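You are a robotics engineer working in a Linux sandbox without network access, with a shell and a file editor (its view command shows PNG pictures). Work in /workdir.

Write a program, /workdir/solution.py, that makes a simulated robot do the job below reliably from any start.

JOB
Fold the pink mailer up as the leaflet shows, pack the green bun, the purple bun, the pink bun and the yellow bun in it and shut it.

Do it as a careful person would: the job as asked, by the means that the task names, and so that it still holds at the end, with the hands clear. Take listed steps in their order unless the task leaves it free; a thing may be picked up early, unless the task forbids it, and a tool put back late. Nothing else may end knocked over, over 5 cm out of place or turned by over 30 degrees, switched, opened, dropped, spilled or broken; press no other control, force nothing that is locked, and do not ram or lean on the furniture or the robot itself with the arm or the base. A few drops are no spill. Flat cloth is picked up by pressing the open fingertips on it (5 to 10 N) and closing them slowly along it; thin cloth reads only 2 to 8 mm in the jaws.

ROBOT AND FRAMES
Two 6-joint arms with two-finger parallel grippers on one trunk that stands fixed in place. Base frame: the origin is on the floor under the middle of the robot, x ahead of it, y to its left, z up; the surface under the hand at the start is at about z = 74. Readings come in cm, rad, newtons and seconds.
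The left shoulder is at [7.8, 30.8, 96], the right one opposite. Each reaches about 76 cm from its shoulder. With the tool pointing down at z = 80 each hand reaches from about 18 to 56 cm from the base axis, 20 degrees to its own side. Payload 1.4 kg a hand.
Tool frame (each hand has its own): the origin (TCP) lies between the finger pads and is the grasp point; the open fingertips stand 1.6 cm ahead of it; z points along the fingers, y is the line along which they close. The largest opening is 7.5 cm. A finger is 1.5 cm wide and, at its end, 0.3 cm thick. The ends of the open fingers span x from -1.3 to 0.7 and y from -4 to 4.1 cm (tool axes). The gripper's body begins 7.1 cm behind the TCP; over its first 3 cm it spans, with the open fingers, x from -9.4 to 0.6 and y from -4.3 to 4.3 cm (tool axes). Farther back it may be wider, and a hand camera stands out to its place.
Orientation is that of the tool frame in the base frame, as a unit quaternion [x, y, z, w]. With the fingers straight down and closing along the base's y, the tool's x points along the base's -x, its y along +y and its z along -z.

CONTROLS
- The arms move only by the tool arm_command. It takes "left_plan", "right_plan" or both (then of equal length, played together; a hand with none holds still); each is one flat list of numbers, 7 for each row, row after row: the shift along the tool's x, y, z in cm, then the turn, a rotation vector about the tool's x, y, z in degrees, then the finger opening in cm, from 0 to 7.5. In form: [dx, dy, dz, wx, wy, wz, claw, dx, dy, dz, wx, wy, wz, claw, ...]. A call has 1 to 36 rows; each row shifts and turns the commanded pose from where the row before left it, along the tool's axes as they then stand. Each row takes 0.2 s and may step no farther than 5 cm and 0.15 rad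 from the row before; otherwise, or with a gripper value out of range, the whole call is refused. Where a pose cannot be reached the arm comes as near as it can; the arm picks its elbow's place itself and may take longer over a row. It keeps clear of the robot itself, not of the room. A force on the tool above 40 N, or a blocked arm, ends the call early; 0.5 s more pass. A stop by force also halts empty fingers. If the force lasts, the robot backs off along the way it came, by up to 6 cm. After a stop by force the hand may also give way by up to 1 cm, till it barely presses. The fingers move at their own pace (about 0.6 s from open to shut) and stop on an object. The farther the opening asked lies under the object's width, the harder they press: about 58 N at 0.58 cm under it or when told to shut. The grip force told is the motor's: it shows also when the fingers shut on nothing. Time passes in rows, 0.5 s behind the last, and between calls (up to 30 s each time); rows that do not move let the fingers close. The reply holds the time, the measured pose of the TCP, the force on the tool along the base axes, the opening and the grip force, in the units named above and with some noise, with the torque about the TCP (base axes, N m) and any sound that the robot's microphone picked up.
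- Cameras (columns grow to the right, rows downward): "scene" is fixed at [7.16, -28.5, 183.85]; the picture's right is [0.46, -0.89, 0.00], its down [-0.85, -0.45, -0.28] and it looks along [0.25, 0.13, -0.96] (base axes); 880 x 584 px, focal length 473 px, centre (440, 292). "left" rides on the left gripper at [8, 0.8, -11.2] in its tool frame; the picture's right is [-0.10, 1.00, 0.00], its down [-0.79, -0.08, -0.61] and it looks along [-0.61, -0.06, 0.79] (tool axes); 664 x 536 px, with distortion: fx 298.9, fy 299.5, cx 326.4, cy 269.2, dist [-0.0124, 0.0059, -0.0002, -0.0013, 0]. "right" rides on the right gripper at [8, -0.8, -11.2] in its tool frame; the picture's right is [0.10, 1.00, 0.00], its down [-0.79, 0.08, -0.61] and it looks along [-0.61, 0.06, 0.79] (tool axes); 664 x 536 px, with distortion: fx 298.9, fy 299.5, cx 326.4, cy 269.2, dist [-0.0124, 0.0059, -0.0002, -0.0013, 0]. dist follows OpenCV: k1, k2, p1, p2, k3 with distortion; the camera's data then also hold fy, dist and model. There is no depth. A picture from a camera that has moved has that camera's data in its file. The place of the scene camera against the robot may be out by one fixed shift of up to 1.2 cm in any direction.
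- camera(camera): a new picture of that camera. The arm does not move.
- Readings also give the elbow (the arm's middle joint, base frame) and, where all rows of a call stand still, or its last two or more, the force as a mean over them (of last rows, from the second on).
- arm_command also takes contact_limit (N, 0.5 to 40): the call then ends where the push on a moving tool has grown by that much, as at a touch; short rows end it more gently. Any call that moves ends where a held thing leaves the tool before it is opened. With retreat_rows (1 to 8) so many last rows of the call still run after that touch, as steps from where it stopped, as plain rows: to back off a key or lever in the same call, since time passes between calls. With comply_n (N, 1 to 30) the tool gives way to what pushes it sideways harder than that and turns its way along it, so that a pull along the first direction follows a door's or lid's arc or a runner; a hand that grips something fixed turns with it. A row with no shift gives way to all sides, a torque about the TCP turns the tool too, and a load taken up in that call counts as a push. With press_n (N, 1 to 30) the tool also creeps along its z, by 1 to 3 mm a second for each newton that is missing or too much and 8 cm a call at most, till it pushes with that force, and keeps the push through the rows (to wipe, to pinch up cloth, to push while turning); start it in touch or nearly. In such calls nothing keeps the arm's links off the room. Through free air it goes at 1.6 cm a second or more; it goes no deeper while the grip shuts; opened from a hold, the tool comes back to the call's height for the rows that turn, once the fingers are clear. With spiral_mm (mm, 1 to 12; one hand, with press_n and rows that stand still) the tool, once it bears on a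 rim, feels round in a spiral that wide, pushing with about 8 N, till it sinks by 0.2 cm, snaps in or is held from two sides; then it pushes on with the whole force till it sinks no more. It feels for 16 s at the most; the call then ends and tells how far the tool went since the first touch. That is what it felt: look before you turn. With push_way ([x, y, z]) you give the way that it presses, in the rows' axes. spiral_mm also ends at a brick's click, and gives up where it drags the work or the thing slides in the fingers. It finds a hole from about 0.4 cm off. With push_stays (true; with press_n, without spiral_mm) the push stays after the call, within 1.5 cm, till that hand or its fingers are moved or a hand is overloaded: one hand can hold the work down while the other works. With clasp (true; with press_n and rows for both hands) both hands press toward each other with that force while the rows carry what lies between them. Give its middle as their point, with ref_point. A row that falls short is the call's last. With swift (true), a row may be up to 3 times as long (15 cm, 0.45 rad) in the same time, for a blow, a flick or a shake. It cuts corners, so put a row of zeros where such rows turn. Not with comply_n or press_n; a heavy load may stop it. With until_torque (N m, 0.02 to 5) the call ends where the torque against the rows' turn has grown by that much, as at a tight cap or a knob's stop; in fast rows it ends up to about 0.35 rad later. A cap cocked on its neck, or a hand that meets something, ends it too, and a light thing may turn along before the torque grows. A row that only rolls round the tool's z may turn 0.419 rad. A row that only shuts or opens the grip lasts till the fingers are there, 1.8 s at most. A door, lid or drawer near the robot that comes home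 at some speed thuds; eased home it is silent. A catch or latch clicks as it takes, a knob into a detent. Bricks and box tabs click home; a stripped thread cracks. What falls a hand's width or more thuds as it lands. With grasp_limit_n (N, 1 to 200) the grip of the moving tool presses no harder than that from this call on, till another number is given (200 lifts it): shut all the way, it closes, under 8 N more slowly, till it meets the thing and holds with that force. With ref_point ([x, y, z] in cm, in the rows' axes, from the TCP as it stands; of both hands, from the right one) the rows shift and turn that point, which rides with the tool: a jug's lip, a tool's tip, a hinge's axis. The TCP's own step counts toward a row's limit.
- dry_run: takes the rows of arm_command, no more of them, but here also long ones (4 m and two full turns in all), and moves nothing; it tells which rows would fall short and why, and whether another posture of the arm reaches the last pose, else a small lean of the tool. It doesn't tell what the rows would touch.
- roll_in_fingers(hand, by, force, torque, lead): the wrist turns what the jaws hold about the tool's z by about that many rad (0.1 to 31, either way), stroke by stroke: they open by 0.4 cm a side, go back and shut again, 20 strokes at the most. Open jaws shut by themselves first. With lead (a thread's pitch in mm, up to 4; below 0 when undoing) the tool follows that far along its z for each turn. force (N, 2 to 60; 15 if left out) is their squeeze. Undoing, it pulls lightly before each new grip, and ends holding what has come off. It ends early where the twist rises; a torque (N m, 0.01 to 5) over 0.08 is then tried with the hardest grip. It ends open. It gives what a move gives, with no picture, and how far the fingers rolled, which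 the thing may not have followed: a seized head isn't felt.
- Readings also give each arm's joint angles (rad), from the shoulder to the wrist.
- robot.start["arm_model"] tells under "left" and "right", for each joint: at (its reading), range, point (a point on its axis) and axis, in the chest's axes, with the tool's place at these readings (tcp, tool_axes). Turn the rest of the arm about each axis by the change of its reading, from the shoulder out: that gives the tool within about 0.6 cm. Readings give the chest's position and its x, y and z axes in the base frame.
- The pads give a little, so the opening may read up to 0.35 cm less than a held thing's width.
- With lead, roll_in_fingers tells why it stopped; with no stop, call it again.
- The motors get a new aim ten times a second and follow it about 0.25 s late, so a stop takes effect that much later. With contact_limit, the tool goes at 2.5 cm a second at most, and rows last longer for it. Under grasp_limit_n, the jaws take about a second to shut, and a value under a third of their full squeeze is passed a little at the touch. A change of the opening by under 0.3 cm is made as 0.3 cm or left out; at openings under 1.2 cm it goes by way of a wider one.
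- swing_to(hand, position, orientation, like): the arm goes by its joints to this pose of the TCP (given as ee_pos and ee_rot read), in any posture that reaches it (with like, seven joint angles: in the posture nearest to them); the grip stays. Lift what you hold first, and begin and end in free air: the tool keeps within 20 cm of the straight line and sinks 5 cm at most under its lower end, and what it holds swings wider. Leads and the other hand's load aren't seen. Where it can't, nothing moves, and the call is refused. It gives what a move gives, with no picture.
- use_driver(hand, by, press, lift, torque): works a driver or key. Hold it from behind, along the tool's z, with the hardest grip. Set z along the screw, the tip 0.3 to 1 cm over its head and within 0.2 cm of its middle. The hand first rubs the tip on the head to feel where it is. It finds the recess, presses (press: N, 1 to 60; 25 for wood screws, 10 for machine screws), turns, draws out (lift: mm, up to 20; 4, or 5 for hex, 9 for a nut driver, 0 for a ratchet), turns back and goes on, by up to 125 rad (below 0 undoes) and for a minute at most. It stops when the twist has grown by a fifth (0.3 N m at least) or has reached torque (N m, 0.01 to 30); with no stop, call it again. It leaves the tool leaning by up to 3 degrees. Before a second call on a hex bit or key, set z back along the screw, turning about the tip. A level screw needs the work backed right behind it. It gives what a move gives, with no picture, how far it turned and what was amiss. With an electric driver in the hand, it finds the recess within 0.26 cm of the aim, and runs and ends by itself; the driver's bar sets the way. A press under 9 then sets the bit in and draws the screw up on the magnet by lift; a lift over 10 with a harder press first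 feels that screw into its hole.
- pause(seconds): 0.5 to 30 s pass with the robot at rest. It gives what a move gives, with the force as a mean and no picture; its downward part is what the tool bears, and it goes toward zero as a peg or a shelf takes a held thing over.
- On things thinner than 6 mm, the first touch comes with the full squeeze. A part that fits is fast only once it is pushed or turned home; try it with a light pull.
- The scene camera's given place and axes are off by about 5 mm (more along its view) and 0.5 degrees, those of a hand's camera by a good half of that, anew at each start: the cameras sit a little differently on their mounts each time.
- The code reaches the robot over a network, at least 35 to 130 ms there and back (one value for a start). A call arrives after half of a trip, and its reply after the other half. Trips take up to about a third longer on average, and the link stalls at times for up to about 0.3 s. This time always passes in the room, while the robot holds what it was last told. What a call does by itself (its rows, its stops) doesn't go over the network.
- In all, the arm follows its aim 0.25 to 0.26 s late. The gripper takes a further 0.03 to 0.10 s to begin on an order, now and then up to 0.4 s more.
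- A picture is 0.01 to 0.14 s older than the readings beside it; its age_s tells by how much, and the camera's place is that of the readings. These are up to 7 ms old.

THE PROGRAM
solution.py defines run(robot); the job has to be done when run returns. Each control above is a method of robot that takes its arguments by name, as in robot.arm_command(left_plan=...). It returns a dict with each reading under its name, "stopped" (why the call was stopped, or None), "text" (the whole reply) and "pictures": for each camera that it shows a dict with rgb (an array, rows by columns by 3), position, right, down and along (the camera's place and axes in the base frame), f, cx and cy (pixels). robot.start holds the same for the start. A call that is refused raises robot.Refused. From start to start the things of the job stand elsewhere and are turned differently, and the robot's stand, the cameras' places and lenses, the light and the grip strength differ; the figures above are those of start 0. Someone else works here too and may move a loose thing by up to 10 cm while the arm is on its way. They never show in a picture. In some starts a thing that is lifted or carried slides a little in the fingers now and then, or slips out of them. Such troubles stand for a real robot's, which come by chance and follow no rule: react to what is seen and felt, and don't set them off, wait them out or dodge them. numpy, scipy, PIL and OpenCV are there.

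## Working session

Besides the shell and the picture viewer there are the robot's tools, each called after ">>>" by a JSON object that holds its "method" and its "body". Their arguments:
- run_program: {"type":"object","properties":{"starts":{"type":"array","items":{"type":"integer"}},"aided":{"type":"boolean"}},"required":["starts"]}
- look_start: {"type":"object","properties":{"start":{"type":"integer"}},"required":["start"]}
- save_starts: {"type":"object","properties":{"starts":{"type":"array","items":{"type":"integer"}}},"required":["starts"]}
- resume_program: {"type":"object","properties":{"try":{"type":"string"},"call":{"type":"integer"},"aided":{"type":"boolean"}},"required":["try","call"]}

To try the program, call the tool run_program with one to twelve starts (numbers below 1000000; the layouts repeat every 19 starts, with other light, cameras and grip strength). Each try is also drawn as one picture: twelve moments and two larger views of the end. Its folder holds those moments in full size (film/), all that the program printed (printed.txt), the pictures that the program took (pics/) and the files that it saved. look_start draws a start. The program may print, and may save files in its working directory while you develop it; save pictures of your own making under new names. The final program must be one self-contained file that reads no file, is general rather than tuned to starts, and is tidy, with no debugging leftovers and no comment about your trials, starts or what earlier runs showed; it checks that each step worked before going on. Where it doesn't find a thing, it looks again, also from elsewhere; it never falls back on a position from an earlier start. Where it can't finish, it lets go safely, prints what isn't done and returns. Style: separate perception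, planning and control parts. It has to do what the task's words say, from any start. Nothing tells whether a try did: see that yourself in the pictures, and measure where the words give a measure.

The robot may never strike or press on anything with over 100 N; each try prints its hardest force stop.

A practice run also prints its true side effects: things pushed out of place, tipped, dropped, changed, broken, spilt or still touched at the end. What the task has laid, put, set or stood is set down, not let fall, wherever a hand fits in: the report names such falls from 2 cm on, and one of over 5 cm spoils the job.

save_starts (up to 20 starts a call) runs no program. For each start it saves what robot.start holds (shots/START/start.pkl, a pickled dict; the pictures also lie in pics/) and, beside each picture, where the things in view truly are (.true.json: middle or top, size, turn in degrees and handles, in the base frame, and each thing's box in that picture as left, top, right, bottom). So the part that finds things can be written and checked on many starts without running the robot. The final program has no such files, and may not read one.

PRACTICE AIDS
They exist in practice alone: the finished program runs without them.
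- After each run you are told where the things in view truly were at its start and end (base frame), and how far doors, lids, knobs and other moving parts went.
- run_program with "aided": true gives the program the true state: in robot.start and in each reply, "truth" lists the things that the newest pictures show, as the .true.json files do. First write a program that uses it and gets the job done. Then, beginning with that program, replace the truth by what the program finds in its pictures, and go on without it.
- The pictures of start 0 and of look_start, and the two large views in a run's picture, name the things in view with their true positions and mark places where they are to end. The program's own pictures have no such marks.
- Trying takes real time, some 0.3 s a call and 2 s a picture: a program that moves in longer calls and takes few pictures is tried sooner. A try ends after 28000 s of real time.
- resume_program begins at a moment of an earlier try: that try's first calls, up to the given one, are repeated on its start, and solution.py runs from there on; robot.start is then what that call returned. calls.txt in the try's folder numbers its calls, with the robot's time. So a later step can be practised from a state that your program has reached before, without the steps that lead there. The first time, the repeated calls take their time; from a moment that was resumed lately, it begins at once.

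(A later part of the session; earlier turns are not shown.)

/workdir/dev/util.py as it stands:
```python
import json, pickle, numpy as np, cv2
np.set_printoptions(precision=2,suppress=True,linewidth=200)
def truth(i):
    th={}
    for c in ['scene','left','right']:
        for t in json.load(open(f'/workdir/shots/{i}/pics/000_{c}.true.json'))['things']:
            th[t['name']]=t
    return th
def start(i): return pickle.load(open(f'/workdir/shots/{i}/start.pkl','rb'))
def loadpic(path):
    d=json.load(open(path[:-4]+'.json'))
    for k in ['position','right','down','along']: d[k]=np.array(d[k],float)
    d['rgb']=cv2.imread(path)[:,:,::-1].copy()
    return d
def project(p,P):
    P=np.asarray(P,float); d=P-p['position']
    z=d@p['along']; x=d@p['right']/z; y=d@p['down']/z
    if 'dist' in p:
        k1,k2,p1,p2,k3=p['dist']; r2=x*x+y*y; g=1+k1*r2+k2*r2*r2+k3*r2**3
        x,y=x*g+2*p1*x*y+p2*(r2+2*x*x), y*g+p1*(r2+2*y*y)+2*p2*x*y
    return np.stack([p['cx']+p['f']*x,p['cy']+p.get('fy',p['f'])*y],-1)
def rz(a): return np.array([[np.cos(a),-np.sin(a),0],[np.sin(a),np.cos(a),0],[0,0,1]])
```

```bash
cd /workdir/dev; cat src/60_fold*
```

```text
class WallFolder(Hands):
    """Raises the front and back walls and folds their ears in."""
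    LIFT, PEAK = 72.0, 138.0
    REST = {"back": 78.0, "front": 82.0}

    def draw_blank(self):
        """Slide the flat blank under the fingertips to the middle of the table."""
        here = self.mailer.pose
        hand = hand_for(here)
        self.park(OTHER[hand])
        poses = pressing_poses(hand, self.mailer, [(3, 0), (0, 0)], [0])
        self.hold_down(hand, self.world.best_pose(hand, poses, 7.0, None, touching=True)[1], 7.0)
        stand = self.world.best_stand("right", (34, 0, 0), lambda pose: self.world.stand_score(self.mailer.moved(pose)))
        held, lift = inverse(here) @ self.rig.goal(hand), 0.0
        for self.mailer in between(self.mailer, self.mailer.moved(stand), 5):
            lift += self.rig.lag(hand)[2] - 0.45
            self.rig.move(hand, shift(0, 0, lift) @ self.mailer.pose @ held, step=1.2, swing=3)
            show(self, hand, "drawn")  # DEV
        self.lift_off(hand)
        self.stand_by(hand)
        self.observe(CAMERAS)

    def poke(self, hand):
        """Rub the back ear's edge up with one pad, till the ear stays off the table."""
        rig, ear, reach = self.rig, hand + " back ear", 4.75
        for push in (1.3, 1.8):
            self.go(hand, poke_pose(hand, self.mailer, reach + 0.8, 2.5), POKE_WIDTH)
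            self.observe([hand])
            table = rig.touch_down(hand, poke_pose(hand, self.mailer, reach + 0.8, 0.0))
            show(self, hand, "table %.2f" % table)  # DEV
            path = [(reach + 0.8, -0.1), (reach - push, -0.1), (reach - push, -0.1)]
            path += [(reach * cosd(a) - push, reach * sind(a)) for a in (3, 6, 10, 15, 20, 25, 30, 35, 40, 42, 42, 42)]
            rig.move(hand, [poke_pose(hand, self.mailer, out, table + up) for out, up in path], step=0.6)
            show(self, hand, "poked")  # DEV
            rig.move(hand, poke_pose(hand, self.mailer, reach + 1.5, 4.0), step=1.5)
            self.observe([hand], [scan_of(ear, 0, 38, 2)])
            if self.mailer.angles[ear] >= 7:
                break
        self.expect(ear, 7)

    def lift_back_wall(self):
        """Raise the back wall and the lid by an ear. Returns the grip, which goes on holding it."""
        rig, world = self.rig, self.world
        if max(plan_scoop(world, h)[0] for h in HANDS) < 0.5:
            self.draw_blank()
        _, hand, hold = max(plan_scoop(world, h) for h in HANDS)
        note("scoop", hand, _)  # DEV
        grip, helper = scoop_grip(hand), OTHER[hand]
        self.hold_down(helper, hold, 4.0)
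        self.poke(hand)
        beside, around = scoop_poses(grip, self.mailer)
        self.go(hand, shift(0, 0, 2) @ beside, SCOOP_WIDTH)
        rig.move(hand, [beside, around], step=1.2)
        self.pinch(grip)
        self.mailer = self.mailer.folded({grip.panel: SCOOP_ANGLE})
        self.lift_off(helper)
        self.stand_by(helper)
        self.carry(grip, (34, -4, 0), lambda m: world.held_score(grip, lift_states(grip, m, self.LIFT)))
        self.lead(grip, lift_states(grip, self.mailer, self.LIFT), press=0.1)
        rig.wait(5)
        self.lead(grip, [self.mailer.folded({"back": rest_after(self.LIFT), grip.panel: 35})])
        return grip

    def change_hands(self, first):
        """Pass the back wall to the other hand, whose ear is still flat. Returns its grip."""
        world, second = self.world, ear_grip(OTHER[first.hand], "back")

        def score(m):
            raised = m.folded({"back": 58})
            return min(world.held_score(first, [m, raised]),
                       world.held_score(second, [raised] + between(raised, m.folded({"back": 120}), 3), 4.0))

        self.carry(first, (35, -6, 8), score)
        self.lead(first, [self.mailer.folded({"back": 60})], press=0.1)
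        self.take(second, scans=[scan_of("back", 45, 63)])
        self.let_go(first.hand)
        self.mailer = self.mailer.folded({first.panel: min(24, self.mailer.angles[first.panel])})
        self.stand_by(first.hand)
        return second

    def crease(self, grip, wish):
        """Hold a wall bent well past upright, and ease it back to where it rests."""
        wall = HINGES[grip.panel][0]
        self.lead(grip, [self.mailer.folded({wall: 75})], press=0.1)
        self.carry(grip, wish, lambda m: self.world.held_score(grip, [m] + crease_states(grip, m, self.PEAK + 4)))
        states = crease_states(grip, self.mailer, self.PEAK + 4)
        self.lead(grip, states, press=0.15)
        self.rig.look(OTHER[grip.hand])  # DEV
        show(self, grip.hand, "peak")  # DEV
        self.rig.wait(8)
        self.lead(grip, states[-2:0:-1] + [self.mailer.folded({wall: self.REST[wall], grip.panel: 0})])

    def take_front_wall(self, back_grip):
        """One hand tips the front off the table, and the other takes the front wall by its ear."""
        world, grip = self.world, ear_grip(OTHER[back_grip.hand], "front", 40)

        def tipped(m):
            return m.folded({"base": 24, "back": m.angles["back"] - 9})

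        def score(m):
            held = tipped(m).folded({"base": 20, "front": 14})
            return min(world.held_score(back_grip, [tipped(m), m], 4.0),
                       world.held_score(grip, [held, m.folded({"front": 55}), m.folded({"front": 106})], 4.0))

        self.carry(back_grip, (36, -8, -22), score)
        rest = self.mailer.angles["back"]
        self.lead(back_grip, [tipped(self.mailer)], press=0.05)
        self.take(grip, bend=[("base", -4), ("front", 14)], scans=[scan_of("base", 14, 28, 2)], cameras=["scene"])
        self.let_go(back_grip.hand)
        self.stand_by(back_grip.hand)
        self.lead(grip, [self.mailer.folded({"base": 0, "front": 55, "back": rest - 2})])
        return grip

    def raise_walls(self):
        angles, grip = self.mailer.angles, None
        if angles["back"] < 64:
            first = self.lift_back_wall() if angles["back"] < 25 else self.take_best(map(scoop_grip, HANDS))
            grip = self.change_hands(first)
            self.crease(grip, (37, 0, 0))
            save(self, "back")  # DEV
        if angles["front"] < 70:
            if angles["front"] < 35:
                grip = self.take_front_wall(grip or self.take_best([ear_grip(h, "back") for h in HANDS]))
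            else:
                self.release_all()
                grip = self.take_best([ear_grip(h, "front", 40) for h in HANDS])
            self.crease(grip, (36, 8, 10))
        if grip:
            self.carry(grip, (38, 0, 0), lambda m: self.world.held_score(grip, [m], 4.0))
            self.let_go(grip.hand)
            self.stand_by(grip.hand)
            self.observe(CAMERAS, [scan_of("back", 50, 98), scan_of("front", 50, 98)])
        self.expect("back", 64)
        self.expect("front", 70)

    def push_flap(self, grip, kind, wish, peak=152):
        """Push an ear or a wing round with the shut fingertips. Both arms yield to its spring, so the aim is led on as they do."""
        rig, hand = self.rig, OTHER[grip.hand]
        flap = hand + " " + kind
        stops = ((-20, 4), (-20, 0), (62, 5), (peak, 0))
        self.present(grip, lambda m: [push_pose(hand, m, kind, a) @ shift(0, 0, -back) for a, back in stops], wish)
        self.go(hand, push_pose(hand, self.mailer, kind, self.mailer.angles[flap] - 20) @ shift(0, 0, -4), 0.0)
        self.observe([hand])
        first, held, extra = self.mailer.angles[flap] - 20, rig.at(grip.hand), np.zeros(3)
        rig.follow(hand, [(push_pose(hand, self.mailer, kind, first) @ shift(0, 0, -back), 0.0) for back in (4, 0)])
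        for angle in [*np.linspace(first, peak, int((peak - first) / 18) + 2)[1:], peak]:
            axes = self.mailer.folded({flap: angle}).frame(flap)[:3, :3]
            goal = push_pose(hand, self.mailer, kind, angle, np.interp(angle, (0, 50, 110, peak), (0, 0.7, 0.7, 0.4)))
            rig.follow(hand, [(shift(*axes @ extra) @ goal, 0.0)])
            yielded = (rig.at(grip.hand) @ inverse(held) @ goal - goal)[:3, 3] * (1, 1, 0)
            extra += axes.T @ (goal[:3, 3] + yielded - rig.at(hand)[:3, 3])
            extra *= min(1.0, 3.5 / np.linalg.norm(extra))
        rig.look(hand)  # DEV
        show(self, hand, "push %.0f extra %s yield %s" % (angle, extra, yielded))  # DEV
        rig.wait(5)
        rows = [(push_pose(hand, self.mailer, kind, a), 0.0) for a in np.linspace(peak, 62, 9)]
        rig.follow(hand, rows + [(rows[-1][0] @ shift(0, 0, -5), 0.0)], step=1.5, swing=7)
        self.mailer = self.mailer.folded({flap: rest_after(peak)})
        self.stand_by(hand)
        self.observe([hand, "scene"], [scan_of(flap, 10, 109)])

    def fold_ear(self, side, wall):
        ear = "%s %s ear" % (side, wall)
        if self.mailer.angles[ear] < 72:
            self.push_flap(self.steady(OTHER[side]), wall + " ear", (37, 0, 0))
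        self.expect(ear, 72)


class EndFolder(Hands):
    """Raises the end walls and rolls them over the ears."""

    def __init__(self, robot):
        super().__init__(robot)
        self.locked_ends = set()

    def raise_end(self, hand):
        """Tip the mailer so that this hand gets under its end flap, and push that flap upright."""
        rig, outer = self.rig, hand + " outer"
        if self.mailer.angles[outer] > 25:
            return
        grip = self.steady(OTHER[hand])
        self.present(grip, lambda m: [end_push_row(hand, m, 4, 0, 4.4, 60, -3.0)[0] @ shift(0, 0, -4),
                                      end_push_row(hand, m, 80, 30, 4.4, 60)[0]], (39, 0, 0))
        flat = self.mailer
        self.lead(grip, [flat.folded({"base": 18})])
        under = end_push_row(hand, flat, 4, 0, 4.4, 60, -3.0)[0]
        self.go(hand, under @ shift(0, 0, -4), 0.0)
        rig.move(hand, under, step=1.5)
        rig.follow(hand, [end_push_row(hand, flat, 18, 4, 4.4, 60, -3.0)])
        self.lead(grip, [flat], press=0.3)
        show(self, hand, "under")  # DEV
        rig.follow(hand, [end_push_row(hand, flat, a, a / 3, 4.4, 60, -3.0 + a / 32) for a in (30, 45, 60, 80)])
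        rows = [end_push_row(hand, flat, a, a / 4, 4.4, 60) for a in (60, 38)]
        rig.follow(hand, rows + [(rows[-1][0] @ shift(0, 0, -4), 0.0)], step=1.5)
        self.mailer = end_state(hand, flat, 42, 10)
        self.stand_by(hand)
        self.observe([hand], [scan_of(outer, 0, 60)])
        self.expect(outer, 25)

    def straighten(self, holder):
        """Pull the back wall upright by the lid's wing."""
        grip, lid = wing_grip(OTHER[holder.hand]), self.mailer.angles["lid"]
        self.present(holder, lambda m: [grip.pose(m) @ shift(0, 0, -4), grip.pose(m.folded({"back": 92}))])
        self.take(grip)
        self.lead(grip, [self.mailer.folded({"back": 92, "lid": lid + 3, grip.panel: 5})])
        self.rig.wait(3)
        self.lead(grip, [self.mailer.folded({"back": 85, "lid": lid, grip.panel: 2})])
        self.let_go(grip.hand)
        self.stand_by(grip.hand)
        self.observe([grip.hand], [scan_of("back", 66, 92, 2)])

    def clamp_ears(self, holder):
        """While the front wall is held upright, draw the back wall upright by its ear, and lock both ears in one grip.

        Drawn past upright, it would bring the lid's wing into the way of the end flap.
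        """
        rig, hand, height = self.rig, OTHER[holder.hand], 3.4
        self.lead(holder, [self.mailer.folded({"front": 88.5})], press=0.1)
        self.go(hand, ears_pose(hand, self.mailer, height) @ shift(0, 0, -6), 3.0)
        self.observe([hand])
        stand, extra = self.mailer, np.zeros(3)
        rig.move(hand, [ears_pose(hand, stand, height) @ shift(0, 0, -back) for back in (6, 0)], step=1.5)
        rig.settle(hand)
        rig.move(hand, rig.goal(hand), 0.0, rest=6, grasp_limit_n=5)
        show(self, hand, "clamp w %.2f" % rig.width(hand))  # DEV
        for _ in range(8):
            short = 89 - self.mailer.angles["back"]
            if height > 2.6 or (height > 1.9 and short > 1.5):
                height = max(height - np.clip(short / 14, 0.2, 0.8), 1.9)
            elif short < -0.8:
                height, extra = height + 0.2, np.zeros(3)
            else:
                break
            rig.move(hand, shift(*extra) @ ears_pose(hand, stand, height), step=0.3, holding=False)
            extra = -np.clip(rig.lag(hand), -0.8, 0.8)
            self.observe([holder.hand, "scene"], [scan_of("back", 74, 94, 2)])
        rig.move(hand, rig.goal(hand), 0.0, rest=3, holding=False, grasp_limit_n=200)
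        show(self, hand, "clamped w %.2f" % rig.width(hand))  # DEV
        if not 0.08 < rig.width(hand) < 0.7:
            raise Setback("the %s hand missed the ears" % hand)
        self.expect("back", 83)
        self.let_go(holder.hand, 2.2, 4.5)

    def roll_end(self, hand):
        """Push the end flap up, and roll its inner wall over between the fingers till the tab stands at its slot."""
        rig, (pose, opening) = self.rig, rolling_rows(hand, self.mailer)[0]
        self.go(hand, pose @ shift(0, 0, -6 if opening else -3), opening)
        self.observe([hand])
        rows = rolling_rows(hand, self.mailer)
        rig.follow(hand, rows[:4])
        rig.follow(hand, rows[4:], step=0.7)
        rig.look(hand)  # DEV
        show(self, hand, "rolled w %.2f" % rig.width(hand))  # DEV
        home = shift(0, 0, max(rig.lag(hand)[2], 0)) @ roll_row(hand, self.mailer, 90, 180, 4.9)[0]
        for lift, force in ((0.2, 35), (0.5, 45), (0.8, 55)):
            rig.move(hand, shift(0, 0, lift) @ home, 0.0, step=0.2, rest=6, holding=False, grasp_limit_n=force)
            show(self, hand, "squeezed w %.2f" % rig.width(hand))  # DEV
            if 0.6 < rig.width(hand) < 1.15:
                return
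        raise Setback("the inner wall did not come home")

    def drag_tab_home(self, hand, squeeze):
        """Slide the fingers down the doubled wall, which draws its tab into the slot."""
        rig, clicks = self.rig, self.rig.clicks
        top = shift(0, 0, 1.4) @ roll_row(hand, self.mailer, 90, 180, 4.9)[0]
        rig.play({hand: [(rig.goal(hand), 1.5)] * 2 + rig.rows(hand, top, 1.5, rest=1) + [(top, 0.0)] * 5}, holding=False, grasp_limit_n=squeeze)
        free = rig.force(hand)[2]
        show(self, hand, "drag top w %.2f g %.0f" % (rig.width(hand), rig.state[hand + "_grasp_force"]))  # DEV
        for depth in (0.6, 0.9, *np.arange(1.15, 2.5, 0.25)):
            if rig.clicks > clicks or rig.force(hand)[2] > min(31, free + 29):
                break
            rig.move(hand, shift(0, 0, -depth) @ top, step=0.25, rest=1, holding=False)
            show(self, hand, "drag %.1f w %.2f g %.0f" % (depth, rig.width(hand), rig.state[hand + "_grasp_force"]))  # DEV

    def press_top(self, hand):
        """Press the rolled wall's top all the way down."""
        rig = self.rig
        self.let_go(hand, 2.2, 7)
        rig.move(hand, seat_pose(hand, self.mailer, 7.8), 0.0, rest=2, holding=False)
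        rig.settle(hand)
        rig.move(hand, seat_pose(hand, self.mailer, 6.0), step=0.5, rest=1)
        rig.look(hand)  # DEV
        show(self, hand, "pressed")  # DEV
        rig.nudge(hand, (0, 0, 3.5))

    def lock_end(self, hand):
        rig, other, first = self.rig, OTHER[hand], not self.locked_ends
        if hand in self.locked_ends:
            return

        def rolling(m):
            return [end_push_row(hand, m, 35, 10, 4.4, 60)[0] @ shift(0, 0, -4), roll_row(hand, m, 84, 55, 4.4)[0], roll_row(hand, m, 90, 180, 5)[0]]

        if first:
            grip = self.steady(hand)
            if self.mailer.angles["back"] < 76:
                self.straighten(grip)
            self.present(grip, lambda m: [ears_pose(other, m, z) for z in (2, 8)], (39, 2, -3), own_poses=rolling)
            self.clamp_ears(grip)
        else:
            self.present(self.steady(other), rolling, (39, -2, 3))
        save(self, "held_" + hand)  # DEV
        clicks = rig.clicks
        self.roll_end(hand)
        for squeeze in (10, 6, 14, 5, 20, 7):
            if rig.clicks == clicks:
                self.drag_tab_home(hand, squeeze)
        if rig.clicks == clicks:
            raise Setback("the tab of the %s end did not click" % hand)
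        self.mailer = end_state(hand, self.mailer, 90, 180)
        self.mailer = self.mailer.folded({name: 89 if name in ("front", "back") else 90 for name in self.mailer.locked()})
        self.locked_ends.add(hand)
        self.press_top(hand)
        self.stand_by(hand)
        if first:
            self.let_go(other, 1.2, 7)
            self.stand_by(other)
        self.observe([hand, "scene"])
```

```bash
cd /workdir/dev; cat src/70_pack* src/75_shut* src/80_job*; cat devtail.py x_full.py
```

```text
class Packer(Hands):
    """Moves the buns."""
    SOFT_GRIP, ASKEW = 3.0, BUN + 0.35

    def __init__(self, robot):
        super().__init__(robot)
        self.loads, self.hints = {}, []

    def missing_buns(self):
        known = (*self.world.buns, *self.world.packed, *(pick.colour for pick in self.loads.values()))
        return [colour for colour in BUN_ORDER if colour not in known]

    def note_bun(self, colour, bun):
        world = self.world
        note("found", colour, pose3(bun.pose), bun.toppled, "in box", pose3(inverse(self.mailer.pose) @ bun.pose), sits_well(world, bun))  # DEV
        if sits_well(world, bun):
            world.packed[colour] = bun.moved(inverse(self.mailer.pose))
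        else:
            world.buns[colour] = bun

    def bun_finder(self, view):
        world = self.world
        arms = [world.arm(hand, self.rig.goal(hand), 3.0) for hand in HANDS if hand != view.name]
        return BunFinder(view, self.mailer, world.standing(), [ball for arm in arms if arm is not None for ball in zip(*arm)])

    def spot_buns(self, *cameras):
        for camera in cameras:
            if self.missing_buns():
                found, doubtful = self.bun_finder(self.rig.look(camera)).find(self.missing_buns(), tray=False)
                self.hints += doubtful
                for colour, bun in found.items():
                    self.note_bun(colour, bun)

    def look_into_tray(self, hand):
        self.go(hand, tray_lookout(hand, self.mailer), 7.5)
        fit = self.observe([hand])
        fit.views[0].pose = fit.cameras[0]
        for colour, bun in self.bun_finder(fit.views[0]).find(self.missing_buns(), tray=True)[0].items():
            self.note_bun(colour, bun)
        self.stand_by(hand)

    def find_buns(self):
        """Look for the buns whose places aren't known: with the cameras as they stand, in the tray, then from all over the table."""
        self.spot_buns(*CAMERAS[::-1])
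        for hand in HANDS:
            if self.missing_buns() and self.mailer.locked() and self.world.hand_score(hand, self.mailer, tray_lookout(hand, self.mailer), 7.5) > 0:
                self.look_into_tray(hand)
        for hand, pose in itertools.takewhile(lambda _: self.missing_buns(), lookouts(self.world, self.hints)):
            if self.world.hand_score(hand, self.mailer, pose, 7.5) > 0.5:
                self.go(hand, pose, 7.5)
                self.idle.add(hand)
                self.spot_buns(hand, "scene")
        self.hints.clear()
        if self.missing_buns():
            raise Setback("the %s bun was not found" % self.missing_buns()[0])

    def sight_bun(self, hand, colour, within, postures):
        """Correct a bun's place from the hand's camera. It is a setback if that is by over so many cm, or if the bun lies otherwise."""
        if not self.world.sees(hand, self.rig.at(hand), self.world.buns[colour]):
            return
        guess = self.world.buns.pop(colour)
        bun, score = self.bun_finder(self.rig.look(hand)).fit(guess, 3.0, postures)
        note("sight", colour, pose3(bun.pose), bun.toppled, score)  # DEV
        if score > 0.34:
            self.world.buns[colour] = bun
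        else:
            self.hints.append(guess)
        change = untwist(inverse(guess.pose) @ bun.pose)
        if score <= 0.34 or np.linalg.norm(change[:2]) > within or abs(change[5]) > 55 or bun.toppled != guess.toppled:
            raise Setback("the %s bun is not as it was seen" % colour)

    def reach_for_bun(self, pick):
        """Bring the open fingers round a bun on the table, checking on the way that it is still there."""
        rig, buns, hand, colour = self.rig, self.world.buns, pick.hand, pick.colour
        self.go(hand, buns[colour].pose @ pick.look, pick.opening)
        self.sight_bun(hand, colour, 4.5, (0, 90, 180))
        pose = within_reach(self.world, hand, buns[colour].pose @ pick.grip)
        rig.move(hand, shift(0, 0, 0.4) @ pose @ shift(0, 0, -3.5), step=2.5)
        rig.retrim(hand, (1, 1, 1))
        self.sight_bun(hand, colour, 1.0, [buns[colour].toppled])
        rig.move(hand, pose, step=1.5)
        rig.settle(hand, 0.2)
        self.sight_bun(hand, colour, 1.0, [buns[colour].toppled])

    def reach_into_tray(self, pick):
        self.go(pick.hand, pick.grip @ shift(0, 0, -7), pick.opening)
        self.rig.move(pick.hand, pick.grip @ shift(0, 0, -3), step=1.5)
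        self.rig.settle(pick.hand)
        self.rig.move(pick.hand, pick.grip, step=0.7)
        self.rig.look(pick.hand)  # DEV

    def pick_bun(self, pick):
        rig, buns, hand, colour = self.rig, self.world.buns, pick.hand, pick.colour
        note("pick", colour, pick.score, hand, pick.lean, buns[colour].toppled, pick.toppled, pick.in_tray)  # DEV
        (self.reach_into_tray if pick.in_tray else self.reach_for_bun)(pick)
        pose = rig.goal(hand)
        rig.move(hand, pose, 0.0, rest=8, grasp_limit_n=self.SOFT_GRIP)
        for _ in range(3):
            if rig.width(hand) > self.ASKEW:
                show(self, hand, "bun w %.2f f %.1f" % (rig.width(hand), rig.state[hand + "_grasp_force"]))  # DEV
                rig.move(hand, pose, rig.width(hand) + 0.6, rest=2, holding=False)
                rig.move(hand, pose, 0.0, rest=8)
        show(self, hand, "bun w %.2f f %.1f" % (rig.width(hand), rig.state[hand + "_grasp_force"]))  # DEV
        buntruth(self, colour)  # DEV
        del buns[colour]
        self.loads[hand] = pick
        rig.move(hand, shift(0, 0, 7.5 if pick.in_tray else 2.5) @ pose @ shift(0, 0, -max(pick.lean - 30, 0) / 25), step=1.0, rest=2)
        self.check_load(hand)

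    def holds_bun(self, hand):
        return hand in self.loads and 3.6 < self.rig.width(hand) < 6.3

    def check_load(self, hand):
        if not self.holds_bun(hand):
            raise Setback("the %s bun is not in the hand" % self.loads.pop(hand).colour)

    def set_bun_down(self, hand, pose, spare):
        """Lower the held bun till the tool is at this pose, open the fingers by so much and draw back."""
        rig = self.rig
        rig.move(hand, shift(0, 0, 0.6) @ pose, step=1.5)
        rig.settle(hand)
        rig.move(hand, shift(0, 0, -0.2) @ pose, step=0.4)
        show(self, hand, "set w %.2f" % rig.width(hand))  # DEV
        self.check_load(hand)
        rig.move(hand, rig.goal(hand), rig.width(hand) + spare, rest=3, holding=False)
        del self.loads[hand]
        rig.move(hand, pose @ shift(0, 0, -7), step=1.5, holding=False)

    def put_aside(self, hand):
        """Set the held bun down at the side of the table."""
        self.check_load(hand)
        pick = self.loads[hand]
        bun = best_siding(self.world, pick, self.rig.at(hand))
        self.go(hand, shift(0, 0, 2.5) @ bun.pose @ pick.leave, load=3.4)
        self.set_bun_down(hand, bun.pose @ pick.leave, 2.5)
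        self.world.buns[pick.colour] = bun
        self.rig.look(hand)  # DEV
        buntruth(self, pick.colour)  # DEV

    def handy(self, colour):
        """Can this bun be packed from where and as it is?"""
        bun = self.world.buns[colour]
        return not bun.toppled and not self.mailer.holds(bun) and best_pick(self.world, colour, PACK_LEANS).score > 0.4

    def tidy(self, picks):
        """Move aside the bun that is the easiest to take."""
        pick = max(picks, key=lambda pick: pick.score)
        self.pick_bun(pick)
        self.put_aside(pick.hand)
        self.park(pick.hand)

    def drag_bun(self, colour):
        """Slide a bun that has fallen into the tray clear of the walls, with the fingertips on its top."""
        rig, (hand, pose, way) = self.rig, plan_drag(self.world, self.world.buns[colour])
        self.go(hand, shift(0, 0, 4) @ pose, 0.0)
        rig.settle(hand)
        del self.world.buns[colour]
        higher = rig.touch_down(hand, pose)
        show(self, hand, "drag %.2f %s" % (higher, way))  # DEV
        rig.move(hand, [shift(0, 0, higher - 0.25) @ pose, shift(*way + 0.4 * unit(way) + (0, 0, higher - 0.25)) @ pose], step=0.4, rest=1)
        show(self, hand, "dragged")  # DEV
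        self.lift_off(hand)
        self.look_into_tray(hand)
        buntruth(self, colour)  # DEV

    def make_handy(self, colour):
        """Bring a bun that is toppled, or hard to take, one step nearer to being packed."""
        self.release_all()
        bun, pick = self.world.buns[colour], tidying_pick(self.world, colour)
        if pick.in_tray and np.linalg.norm(plan_drag(self.world, bun)[2]) > 0.6 and (pick.score < 0.75 or not bun.toppled):
            self.drag_bun(colour)
            self.find_buns()
        else:
            self.tidy([pick])

    def clear_table(self):
        """Set aside the buns that are in the way of the folding, or can't be packed from where they are."""
        self.find_buns()
        for _ in range(len(BUN_ORDER) + 2):
            waiting = [colour for colour, bun in self.world.buns.items() if in_the_way(bun) or not self.handy(colour)]
            if waiting:
                self.tidy([tidying_pick(self.world, colour) for colour in waiting])

    def centre_tray(self):
        """Bring the tray to where each bun that is left can be put in."""
        def poses(hand):
            count = sum(hand_for(bun.pose) == hand for bun in self.world.buns.values())
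            berths = best_berth(self.world, hand, count - 1) if count else None
            return lambda m: [] if berths is None else [packing_poses(hand, m, 10, *berths)[i] for i in (0, 3, 5)]

        holder = next(iter(self.grips), OTHER[hand_for(self.mailer.pose)])
        self.present(self.steady(holder), poses(OTHER[holder]), (33, 0, 0), staying=False, own_poses=poses(holder))

    def pack(self, colour):
        rig, world = self.rig, self.world
        self.find_buns()
        for _ in range(6):
            if colour in world.buns and not self.handy(colour):
                self.make_handy(colour)
        if colour in world.packed:
            return
        if self.mailer.holds(world.buns[colour]):
            raise Setback("the %s bun lies badly in the mailer" % colour)
        hand = hand_for(world.buns[colour].pose)
        berths = best_berth(world, hand, sum(hand_for(bun.pose) == hand for bun in world.buns.values()) - 1)
        pick = best_pick(world, colour, PACK_LEANS[2:] if SIDE[hand] * berths[1] < -5 else PACK_LEANS)
        if self.grips or world.reach_score(hand, self.mailer, packing_poses(hand, self.mailer, pick.lean, *berths)) < 0.3:
            self.centre_tray()
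        self.pick_bun(pick)
        if rig.width(hand) > self.ASKEW:
            raise Setback("the %s bun sits askew in the hand" % colour)
        beside, *over, low, there = packing_poses(hand, self.mailer, pick.lean, *berths)
        self.make_room(hand, [over[-1], there])
        self.go(hand, beside, load=3.4)
        rig.retrim(hand, (1, 1, 1))
        self.check_load(hand)
        rig.move(hand, over, step=1.5)
        self.confirm([hand])
        rig.move(hand, low, step=1.5)
        self.set_bun_down(hand, there, 0.9)
        self.look_into_tray(hand)
        buntruth(self, colour)  # DEV
        if colour not in world.packed:
            raise Setback("the %s bun does not sit well in the mailer" % colour)


class Shutter(WallFolder):
    """Folds the lid's flaps and shuts it."""
    LID_HOLD = (25, 5.5)

    def fold_wing(self, side):
        wing = side + " wing"
        if self.mailer.angles[wing] < 83:
            self.push_flap(self.steady(OTHER[side], *self.LID_HOLD), "wing", (34, 0, 6), 153)
        self.expect(wing, 83)

    def fold_tuck(self, hand):
        """With the tray held, take the tuck by its end and crease it."""
        tuck, peak = tuck_grip(hand), 86
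        if self.mailer.angles["tuck"] < 32:
            self.present(self.steady(OTHER[hand], *self.LID_HOLD),
                         lambda m: [tuck.pose(m) @ shift(0, 0, -4), tuck.pose(m.folded({"tuck": peak}))],
                         (34, -9, -21), [{"tuck": 12}, {"tuck": 40}])
            self.take(tuck)
            self.lead(tuck, [self.mailer.folded({"tuck": peak})])
            self.rig.wait(6)
            self.lead(tuck, [self.mailer.folded({"tuck": rest_after(peak - 6)})])
            self.let_go(hand)
            self.stand_by(hand)
            self.observe([hand, "scene"], [scan_of("tuck", 0, 69)])
        self.expect("tuck", 32)

    def set_backstop(self, hand):
        rig = self.rig
        self.go(hand, backstop_pose(hand, self.mailer, -1.5), 0.0)
        rig.move(hand, backstop_pose(hand, self.mailer, -0.4), step=1)
        rig.settle(hand)
        rig.move(hand, backstop_pose(hand, self.mailer, 0.1))

    def press_lid(self, hand):
        """Steer the tuck in between the fingers and press the lid down. Both aims are led on as the arms yield."""
        rig, other = self.rig, OTHER[hand]
        rows = closing_rows(hand, self.mailer)
        self.go(hand, shift(0, 0, 1.5) @ rows[0][0], 6.5)
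        rig.settle(hand)
        stop, backstop, extra = rig.at(other)[:3, 3], rig.goal(other), {h: np.zeros(3) for h in HANDS}
        for pose, opening, steering in rows:
            rig.play({hand: rig.blended(hand, [(shift(*extra[hand]) @ pose, opening)], step=0.7),
                      other: rig.rows(other, shift(*extra[other]) @ backstop)}, holding=False)
            yielded = (rig.at(other)[:3, 3] - stop) * (1, 1, 0)
            extra[other] -= yielded
            if steering:
                wanted = apply(pose, ridge_tip(hand, steering, opening)) + yielded * (steering > 0)
                extra[hand] += wanted - apply(rig.at(hand), ridge_tip(hand, steering, rig.width(hand)))
                extra[hand] *= min(1.0, 2.5 / np.linalg.norm(extra[hand]))
            rig.look(hand)  # DEV
            show(self, hand, "lid w %.1f yield %s extra %s" % (rig.width(hand), yielded, extra[hand]))  # DEV
        rig.wait(8)
        rig.nudge(hand, (0, 0, 9), holding=False)

    def shut_lid(self, hand):
        """A lid that has been bent forward before is in the way of carrying the mailer, which then stays where it is."""
        other = OTHER[hand]
        if self.mailer.angles["lid"] < 8:
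            self.present(self.steady(other, *self.LID_HOLD), lambda m: [row[0] for row in closing_rows(hand, m)[::2]], (32, 14, 0),
                         staying=False, own_poses=lambda m: [backstop_pose(other, m, lead) for lead in (-1.5, 0)],
                         meanwhile=lambda m: backstop_pose(other, m))
        if self.mailer.angles["lid"] < 85:
            self.set_backstop(other)
            self.press_lid(hand)
            self.rig.move(other, backstop_pose(other, self.mailer, -2.0), step=1)
            self.mailer = self.mailer.folded({"lid": 90, "tuck": 90})
            self.stand_by(hand)
            self.stand_by(other)
            self.rig.wait(10)
            self.observe(CAMERAS, [scan_of("lid", 30, 93)])
        self.expect("lid", 85)


class Job(Packer, Shutter, EndFolder):
    TRIES = 10

    def prepare(self):
        self.survey()
        self.calibrate()

    def steps(self):
        """What is to be done, the method that does it with its arguments, and the scans that tell how it stands after a setback."""
        def scans(*names):
            return [scan_of(name, 0, 104, 4) for name in names]

        ears = ["%s %s ear" % (side, wall) for side in HANDS for wall in ("back", "front")]
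        yield "find the mailer", self.prepare, (), None
        yield "clear the table", self.clear_table, (), []
        yield "raise the front and back walls", self.raise_walls, (), scans("back", "front", *ears)
        for ear in ears:
            yield "fold the %s in" % ear, self.fold_ear, ear.split()[:2], scans(ear, "back", "front")
        for side in HANDS[::-1]:
            yield "raise the %s end" % side, self.raise_end, [side], scans(side + " outer")
        for side in HANDS[::-1]:
            yield "lock the %s end" % side, self.lock_end, [side], [scan_of_end(side)] + scans("back", "front") * (side == "right")
        for colour in BUN_ORDER:
            yield "pack the %s bun" % colour, self.pack, [colour], []
        for side in HANDS[::-1]:
            yield "fold the %s wing" % side, self.fold_wing, [side], scans(side + " wing")
        yield "fold the tuck", self.fold_tuck, ["left"], scans("tuck")
        yield "shut the lid", self.shut_lid, ["left"], scans("lid", "tuck")

    def hands_off(self):
        """Set down or let go of whatever the hands hold, and draw them back a little."""
        for hand in HANDS:
            if self.holds_bun(hand):
                self.put_aside(hand)
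            elif hand not in self.idle:
                self.loads.pop(hand, None)
                width = self.rig.width(hand)
                self.let_go(hand, width + 1.5 * (width > 0.08))

    def recover(self, scans):
        """Take the hands out of the way and find out how things stand."""
        self.hands_off()
        if scans is not None:
            self.mailer = self.mailer.folded({"base": 0})
            if self.mailer.angles["lid"] < 8:
                scans = [scan_of_lid(self.mailer), *scans]
            with contextlib.suppress(Setback):
                self.observe(["scene", *self.idle], scans)
            for hand in HANDS:
                self.stand_by(hand)
            self.observe(CAMERAS, scans)

    def persist(self, what, method, arguments, scans):
        for attempt in range(self.TRIES):
            try:
                note("##", what, attempt)  # DEV
                if attempt:
                    self.recover(scans)
                method(*arguments)
                save(self, what.replace("the ", "").replace(" ", "_"))  # DEV
                return
            except (Setback, self.rig.robot.Refused) as setback:
                trace()  # DEV
                print("could not %s: %s" % (what, setback))
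        raise Unfinished(what)

    def finish(self):
        try:
            self.hands_off()
            for hand in HANDS:
                self.park(hand)
        except (Setback, self.rig.robot.Refused) as setback:
            print("the hands could not be parked: %s" % setback)

    def run(self, first=0):
        steps = list(self.steps())[first:]
        try:
            while steps:
                self.persist(*steps[0])
                del steps[0]
        except Unfinished:
            print("not done: " + "; ".join(step[0] for step in steps))
        if self.mailer:
            self.finish()


# ---------------------------------------------------------------- development aids
import pickle, os, time, json
np.set_printoptions(precision=2, suppress=True, linewidth=220)
def note(*a):
    with open('log.txt', 'a') as f: f.write(' '.join('%.2f' % x if isinstance(x, float) else str(x) for x in a) + '\n')
def views_px(v, cal, tips):
    l = apply(inverse(cal.mount()), FINGERTIPS); return ((tips - l[:, :2] / l[:, 2:]) * v.f).ravel()
class Spy:
    def __init__(s, robot, n=0):
        s.r = robot; s.n = n; s.start = robot.start; s.Refused = robot.Refused; s.truth = {}; s.now = []; s.t = 0; s.see(robot.start)
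    def see(s, r):
        if r.get('truth'):
            s.now = r['truth']
            for t in r['truth']: s.truth[t['name']] = t
        s.t = r.get('t', s.t)
    def __getattr__(s, k):
        f = getattr(s.r, k)
        def call(**kw):
            r = f(**kw); s.n += 1; s.see(r)
            if k not in ('camera', 'dry_run'):
                extra = [l[:170] for l in r['text'].split('\n') if not l.startswith(('t:', 'left_', 'right_', 'chest', 'left joints allow', 'right joints allow', 'stops so far'))]
                if extra: note('  !! call', s.n, extra)
            return r
        return call
def ang(job):
    spy = job.rig.robot; ab = lambda n: ''.join(x[0] for x in n.replace('pink mailer ', '').split())
    m = spy.truth.get('pink mailer')
    if m is None: return ''
    return '(%.1f %.1f %.0f%s) ' % (m['centre'][0], m['centre'][1], (m['yaw'] + 180) % 180 - 90, ' tilt%d' % m['tilt'] if m['tilt'] else '') + ' '.join('%s=%.1f' % (ab(t['name']), t['now']) for t in sorted(spy.now, key=lambda t: t['name']) if abs(t.get('now', 0)) > 0.7)
def pose3(p): return '%.2f %.2f %.1f'%(p[0,3],p[1,3],yaw_of(p))
def abbr(n): return ''.join(x[0] for x in n.split())
def show(job, h, tag='', spot=(0, 0, 0)):
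    rig = job.rig; Fi = inverse(job.mailer.pose); p = apply(Fi @ rig.at(h), spot); c = apply(Fi @ rig.goal(h), spot); f = Fi[:3, :3] @ rig.force(h)
    r = Fi[:3,:3] @ rig.goal(h)[:3,:3] @ untwist(inverse(rig.goal(h)) @ rig.at(h))[3:]
    note('t%d #%d'%(rig.robot.t,rig.robot.n), tag, h[0], 'p %.1f %.1f %.1f' % tuple(p), 'e %.2f %.2f %.2f' % tuple(p - c), 'r %.1f %.1f %.1f'%tuple(r), 'F %.0f %.0f %.0f' % tuple(f), '|', ang(job))
def report(job, views, fit):
    m=fit.mailer; spy=job.rig.robot
    note('t%d #%d see'%(spy.t,spy.n), ''.join(v.name[0] for v in views), pose3(m.pose), 'moved', untwist(inverse(job.mailer.pose)@m.pose)[[0,1,5]], 'share %.2f/%d'%fit.share(), ' '.join('%s=%.0f'%(abbr(n),a) for n,a in m.angles.items() if abs(a)>2.5), '|', ang(job))
    for v,c in zip(views,fit.cameras):
        told=v.pose; v.pose=c; o=Outline(v,m); s=o.support(); cov=o.covered(); v.pose=told; im=v.rgb[...,::-1].copy()
        for p,ss,cc in zip(o.pixels,s,cov):
            cv2.circle(im,tuple(int(x) for x in np.round(p*16)),18,(160,160,160) if cc else (0,200,0) if ss>0.5 else (255,0,0) if ss>0.2 else (0,0,255),-1,cv2.LINE_AA,4)
        cv2.imwrite('fit_%03d_%s.jpg'%(spy.n,v.name),im)
    pickle.dump((job.mailer,m,[(v.name,v.pose,v.lens,v.dist,cv2.imencode('.png',v.rgb)[1],job.rig.card_colour[v.name]) for v in views],tang(job)),open('obs_%03d.pkl'%spy.n,'wb'))
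def true_buns(job):
    for n,t in job.rig.robot.truth.items():
        if n.endswith(' bun'): job.world.buns[n.split()[0]]=on_table(t['centre'][0],t['centre'][1],t['yaw'])
def guarded(f):
    def run(robot):
        try: f(robot)
        except Exception:
            import traceback; note(traceback.format_exc())
    return run
def save(job, name):
    spy = job.rig.robot; job.rig.robot = None
    pickle.dump((job.__dict__, spy.n), open('ck_%s.pkl' % name, 'wb')); job.rig.robot = spy
    note('== checkpoint', name, 'call', spy.n, 't', float(spy.t), ang(job))
class _U(pickle.Unpickler):
    def find_class(s, m, n): return globals()[n] if n in globals() and not m.startswith(('numpy', 'scipy', 'builtins')) else super().find_class(m, n)
def load(robot, run, name):
    d, n = _U(open('/workdir/runs/%s/ck_%s.pkl' % (run, name), 'rb')).load()
    job = Job.__new__(Job); job.__dict__.update(d); job.rig.robot = Spy(robot, n); job.mailer = Mailer(job.mailer.pose, job.mailer.angles)
    if not hasattr(job.world,'table_sides'): job.world.table_sides={h:58 for h in HANDS}
    if not hasattr(job.rig,'trim'): job.rig.trim={h:np.zeros(3) for h in HANDS}
    for k,v in dict(idle=set(),grips={},loads={},hints=[],packed=[],locked_ends=set()).items(): job.__dict__.setdefault(k,v)
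    job.rig.__dict__.setdefault('clicks',0)
    job.world.__dict__.setdefault('packed',{})
    job.world.buns={c:(b if isinstance(b,Bun) else Bun(b)) for c,b in job.world.buns.items()}
    return job
TN = {'front': 'front wall', 'back': 'back wall', 'lid': 'lid', 'tuck': 'tuck flap'}
for _s in HANDS: TN.update({_s+' front ear': _s+' front ear', _s+' back ear': _s+' back ear', _s+' wing': _s+' lid wing', _s+' outer': _s+' outer wall', _s+' top': _s+' wall top', _s+' inner': _s+' inner wall'})
def tang(job):
    tr = job.rig.robot.truth
    return {k: float(tr['pink mailer '+v]['now']) for k, v in TN.items() if 'pink mailer '+v in tr}
import sys, types
_m = types.ModuleType('solmod'); sys.modules['solmod'] = _m
for _k, _v in list(globals().items()):
    if isinstance(_v, type) and _v.__module__ == __name__: _v.__module__ = 'solmod'; setattr(_m, _k, _v)
def margin(job,h,p):
    q=job.rig.cal[h].joints_for(p)
    return -99 if q is None else np.degrees(np.minimum(q-JOINT_LOW,JOINT_HIGH-q).min())
def resync(job, robot, n):
    rig=job.rig; rig.state=robot.start; rig.robot.n=n
    for h in HANDS: rig.aim[h]=rig.read(h); rig.opening[h]=0.0 if rig.width(h)<0.7 else min(7.5,rig.width(h))
def buntruth(job, colour=''):
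    tr=job.rig.robot.truth; m=tr.get('pink mailer')
    if m is None: return
    M=on_table(m['centre'][0],m['centre'][1],(m['yaw']+180)%180-90)
    for t in job.rig.robot.now:
        if t['name'].endswith(colour+' bun') and 'goal' not in t['name']: note('   ',t['name'],t['centre'],'in box',apply(inverse(M),t['centre']),'yaw %.0f'%((t['yaw']-m['yaw']+45)%90-45),'tilt',t['tilt'])
def trace():
    import traceback; e=sys.exc_info()[1]; note('XX',repr(e),' '.join('%s:%d'%(x.name,x.lineno) for x in traceback.extract_tb(e.__traceback__)[1:]))
def step_no(job,what): return [i for i,s in enumerate(job.steps()) if what in s[0]][0]
def again(job,what,stop=None):
    i=step_no(job,what); steps=list(job.steps())
    job.recover(steps[i][3])
    for s in steps[i:None if stop is None else step_no(job,stop)]: job.persist(*s)
    job.finish()
@guarded
def run(robot):
    Job(Spy(robot)).run()
```

```bash
cd /workdir/dev; cat fake.py | head -80; cat ed.py; cat src/[0-8]*.py | grep -v '# DEV$' | awk '{l=length($0)} l>120{a++} l>130{b++} l>140{c++} END{print a,b,c,NR}'; python3 -c "import black" ; python3 -c "import pyflakes"; python3 -c "import yapf"; python3 -c "import autopep8"; python3 --version; nproc
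```

```text
"""Ideal kinematic stand-in for the robot: finds planning failures without the simulator."""
import sys, pickle, types, traceback
import sol
from sol import *
import util
LAY=pickle.load(open('/workdir/dev/layouts.pkl','rb'))
LOG=[]
def fnote(*a): LOG.append(' '.join('%.2f'%x if isinstance(x,float) else str(x) for x in a))
sol.note=fnote; sol.show=lambda *a,**k:None; sol.save=lambda job,name:fnote('==',name,'t %.0f'%job.rig.robot.t); sol.report=lambda *a:None; sol.buntruth=lambda *a:None
class Fake:
    Refused=RuntimeError
    def __init__(s,i):
        s.start=util.start(i%19); s.st=dict(s.start); s.t=0; s.n=0; s.pose={}
        for h in HANDS:
            p=shift(*s.st[h+'_ee_pos']); p[:3,:3]=Rotation.from_quat(s.st[h+'_ee_rot']).as_matrix(); s.pose[h]=p
    def arm_command(s,**k):
        for h in HANDS:
            if h+'_plan' not in k: continue
            R=np.reshape(k[h+'_plan'],(-1,7)); worst=99
            for r in R:
                if np.linalg.norm(r[:3])>5 or (np.linalg.norm(r[3:6])>8.59) or not 0<=r[6]<=7.5: fnote('!! bad row',r)
                s.pose[h]=s.pose[h]@twist(r); worst=min(worst,joint_margin(arm_joints(h,s.pose[h])))
            if worst<2: fnote('!! joint margin',h,worst,[f.name for f in traceback.extract_stack()[-7:-2]])
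            s.st[h+'_ee_pos']=s.pose[h][:3,3]; s.st[h+'_ee_rot']=Rotation.from_matrix(s.pose[h][:3,:3]).as_quat(); s.st[h+'_width']=max(R[-1,6],{3.0:4.8,35:0.85}.get(k.get('grasp_limit_n'),0.2) if 'grasp_limit_n' in k or R[-1,6]>0 or s.st[h+'_width']!=4.8 else 4.8)
        s.t+=0.2*len(R)+0.6; s.n+=1; s.st['stopped']=None; s.st['text']='heard: click'; return dict(s.st)
    def pause(s,seconds): s.t+=seconds; return dict(s.st)
def make(i,buns=True):
    job=Job(Fake(i)); box,leaf,edge=LAY[i%19]
    for c in job.rig.cal.values(): c.x[:]=0
    job.mailer=Mailer(box if np.ndim(box)==2 else on_table(*box)); job.world.leaflet=leaflet_dots(leaf); job.world.table_edge=edge
    if buns:
        for n,t in util.truth(i%19).items():
            if n.endswith(' bun') and 'goal' not in n: job.world.buns[n.split()[0]]=Bun(on_table(t["centre"][0],t["centre"][1],t["yaw"]))
    job.rig.play({h: job.rig.rows(h, parked(h), 7.5, step=4) for h in HANDS})
    return job
def fobserve(self,cameras,scans=(),**k):
    if scans and list(scans[0][0])==["back"] and scans[0][0]["back"]==74: self.mailer=self.mailer.folded({"back":88})
    for sc in scans:
        n=list(sc[0])[0]
        if n.endswith('back ear') and sc[-1][n]<40: self.mailer=self.mailer.folded({n:13})
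    self.rig.robot.pics=getattr(self.rig.robot,'pics',0)+len(cameras)
Hands.observe=fobserve
Packer.sight_bun=lambda s,*a:None
def ftray(s,hand):
    t=s.rig.at(hand)@shift(0,0,7); y=(inverse(s.mailer.pose)@t)[1,3]
    s.go(hand,tray_lookout(hand,s.mailer),7.5); s.note_bun(s.missing_buns()[0],Bun(s.mailer.pose@shift(BUN_ROW,y,CARD))); s.stand_by(hand)
Packer.look_into_tray=ftray
Rig.look=lambda s,c:None
Rig.touch_down=lambda s,h,p:(s.move(h,p),0.0)[1]
def attempt(i,f,buns=False,verbose=False):
    LOG.clear(); t=time.time(); job=make(i,buns)
    try: f(job); res='ok'
    except Exception as e: res='FAIL '+repr(e)+' '+' '.join(x.name for x in traceback.extract_tb(e.__traceback__)[2:]); 
    low=[]; last=None
    for l in LOG:
        if l.startswith('##'): last=l
        if l.startswith(('!!','no way','XX')) or (l.startswith(('stand','best pose','scoop')) and float(l.split()[-1])<0.3) or (l.startswith(('pick','siding')) and float(l.split()[2])<0.2):
            low+=[(last+' ' if last else '')+l]; last=None
    print(i,res,'t %.0f calls %d cpu %.0f'%(job.rig.robot.t,job.rig.robot.n,time.time()-t))
    for l in (LOG if verbose else low): print('    ',l[:230])
    return job

if __name__=='__main__':
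    Job.TRIES=1
    for i in sys.argv[1:]:
        attempt(int(i.rstrip('v')),lambda job:job.run(1),True,i.endswith('v')); sys.stdout.flush()
def sub(path, a, b):
    path='/workdir/dev/src/'+path if not path.endswith('.py') or '/' not in path and path[0].isdigit() else path
    s=open(path).read(); assert s.count(a)==1, (path,s.count(a),a); open(path,'w').write(s.replace(a,b))
def between(path, a, b, new):
    path='/workdir/dev/src/'+path
    s=open(path).read(); i=s.index(a); j=s.index(b,i) if b else len(s); open(path,'w').write(s[:i]+new+s[j:])
104 48 9 2785
Python 3.13.15
2Traceback (most recent call last):
  File "<string>", line 1, in <module>
    import black
ModuleNotFoundError: No module named 'black'
Traceback (most recent call last):
  File "<string>", line 1, in <module>
    import pyflakes
ModuleNotFoundError: No module named 'pyflakes'
Traceback (most recent call last):
  File "<string>", line 1, in <module>
    import yapf
ModuleNotFoundError: No module named 'yapf'
Traceback (most recent call last):
  File "<string>", line 1, in <module>
    import autopep8
ModuleNotFoundError: No module named 'autopep8'
```

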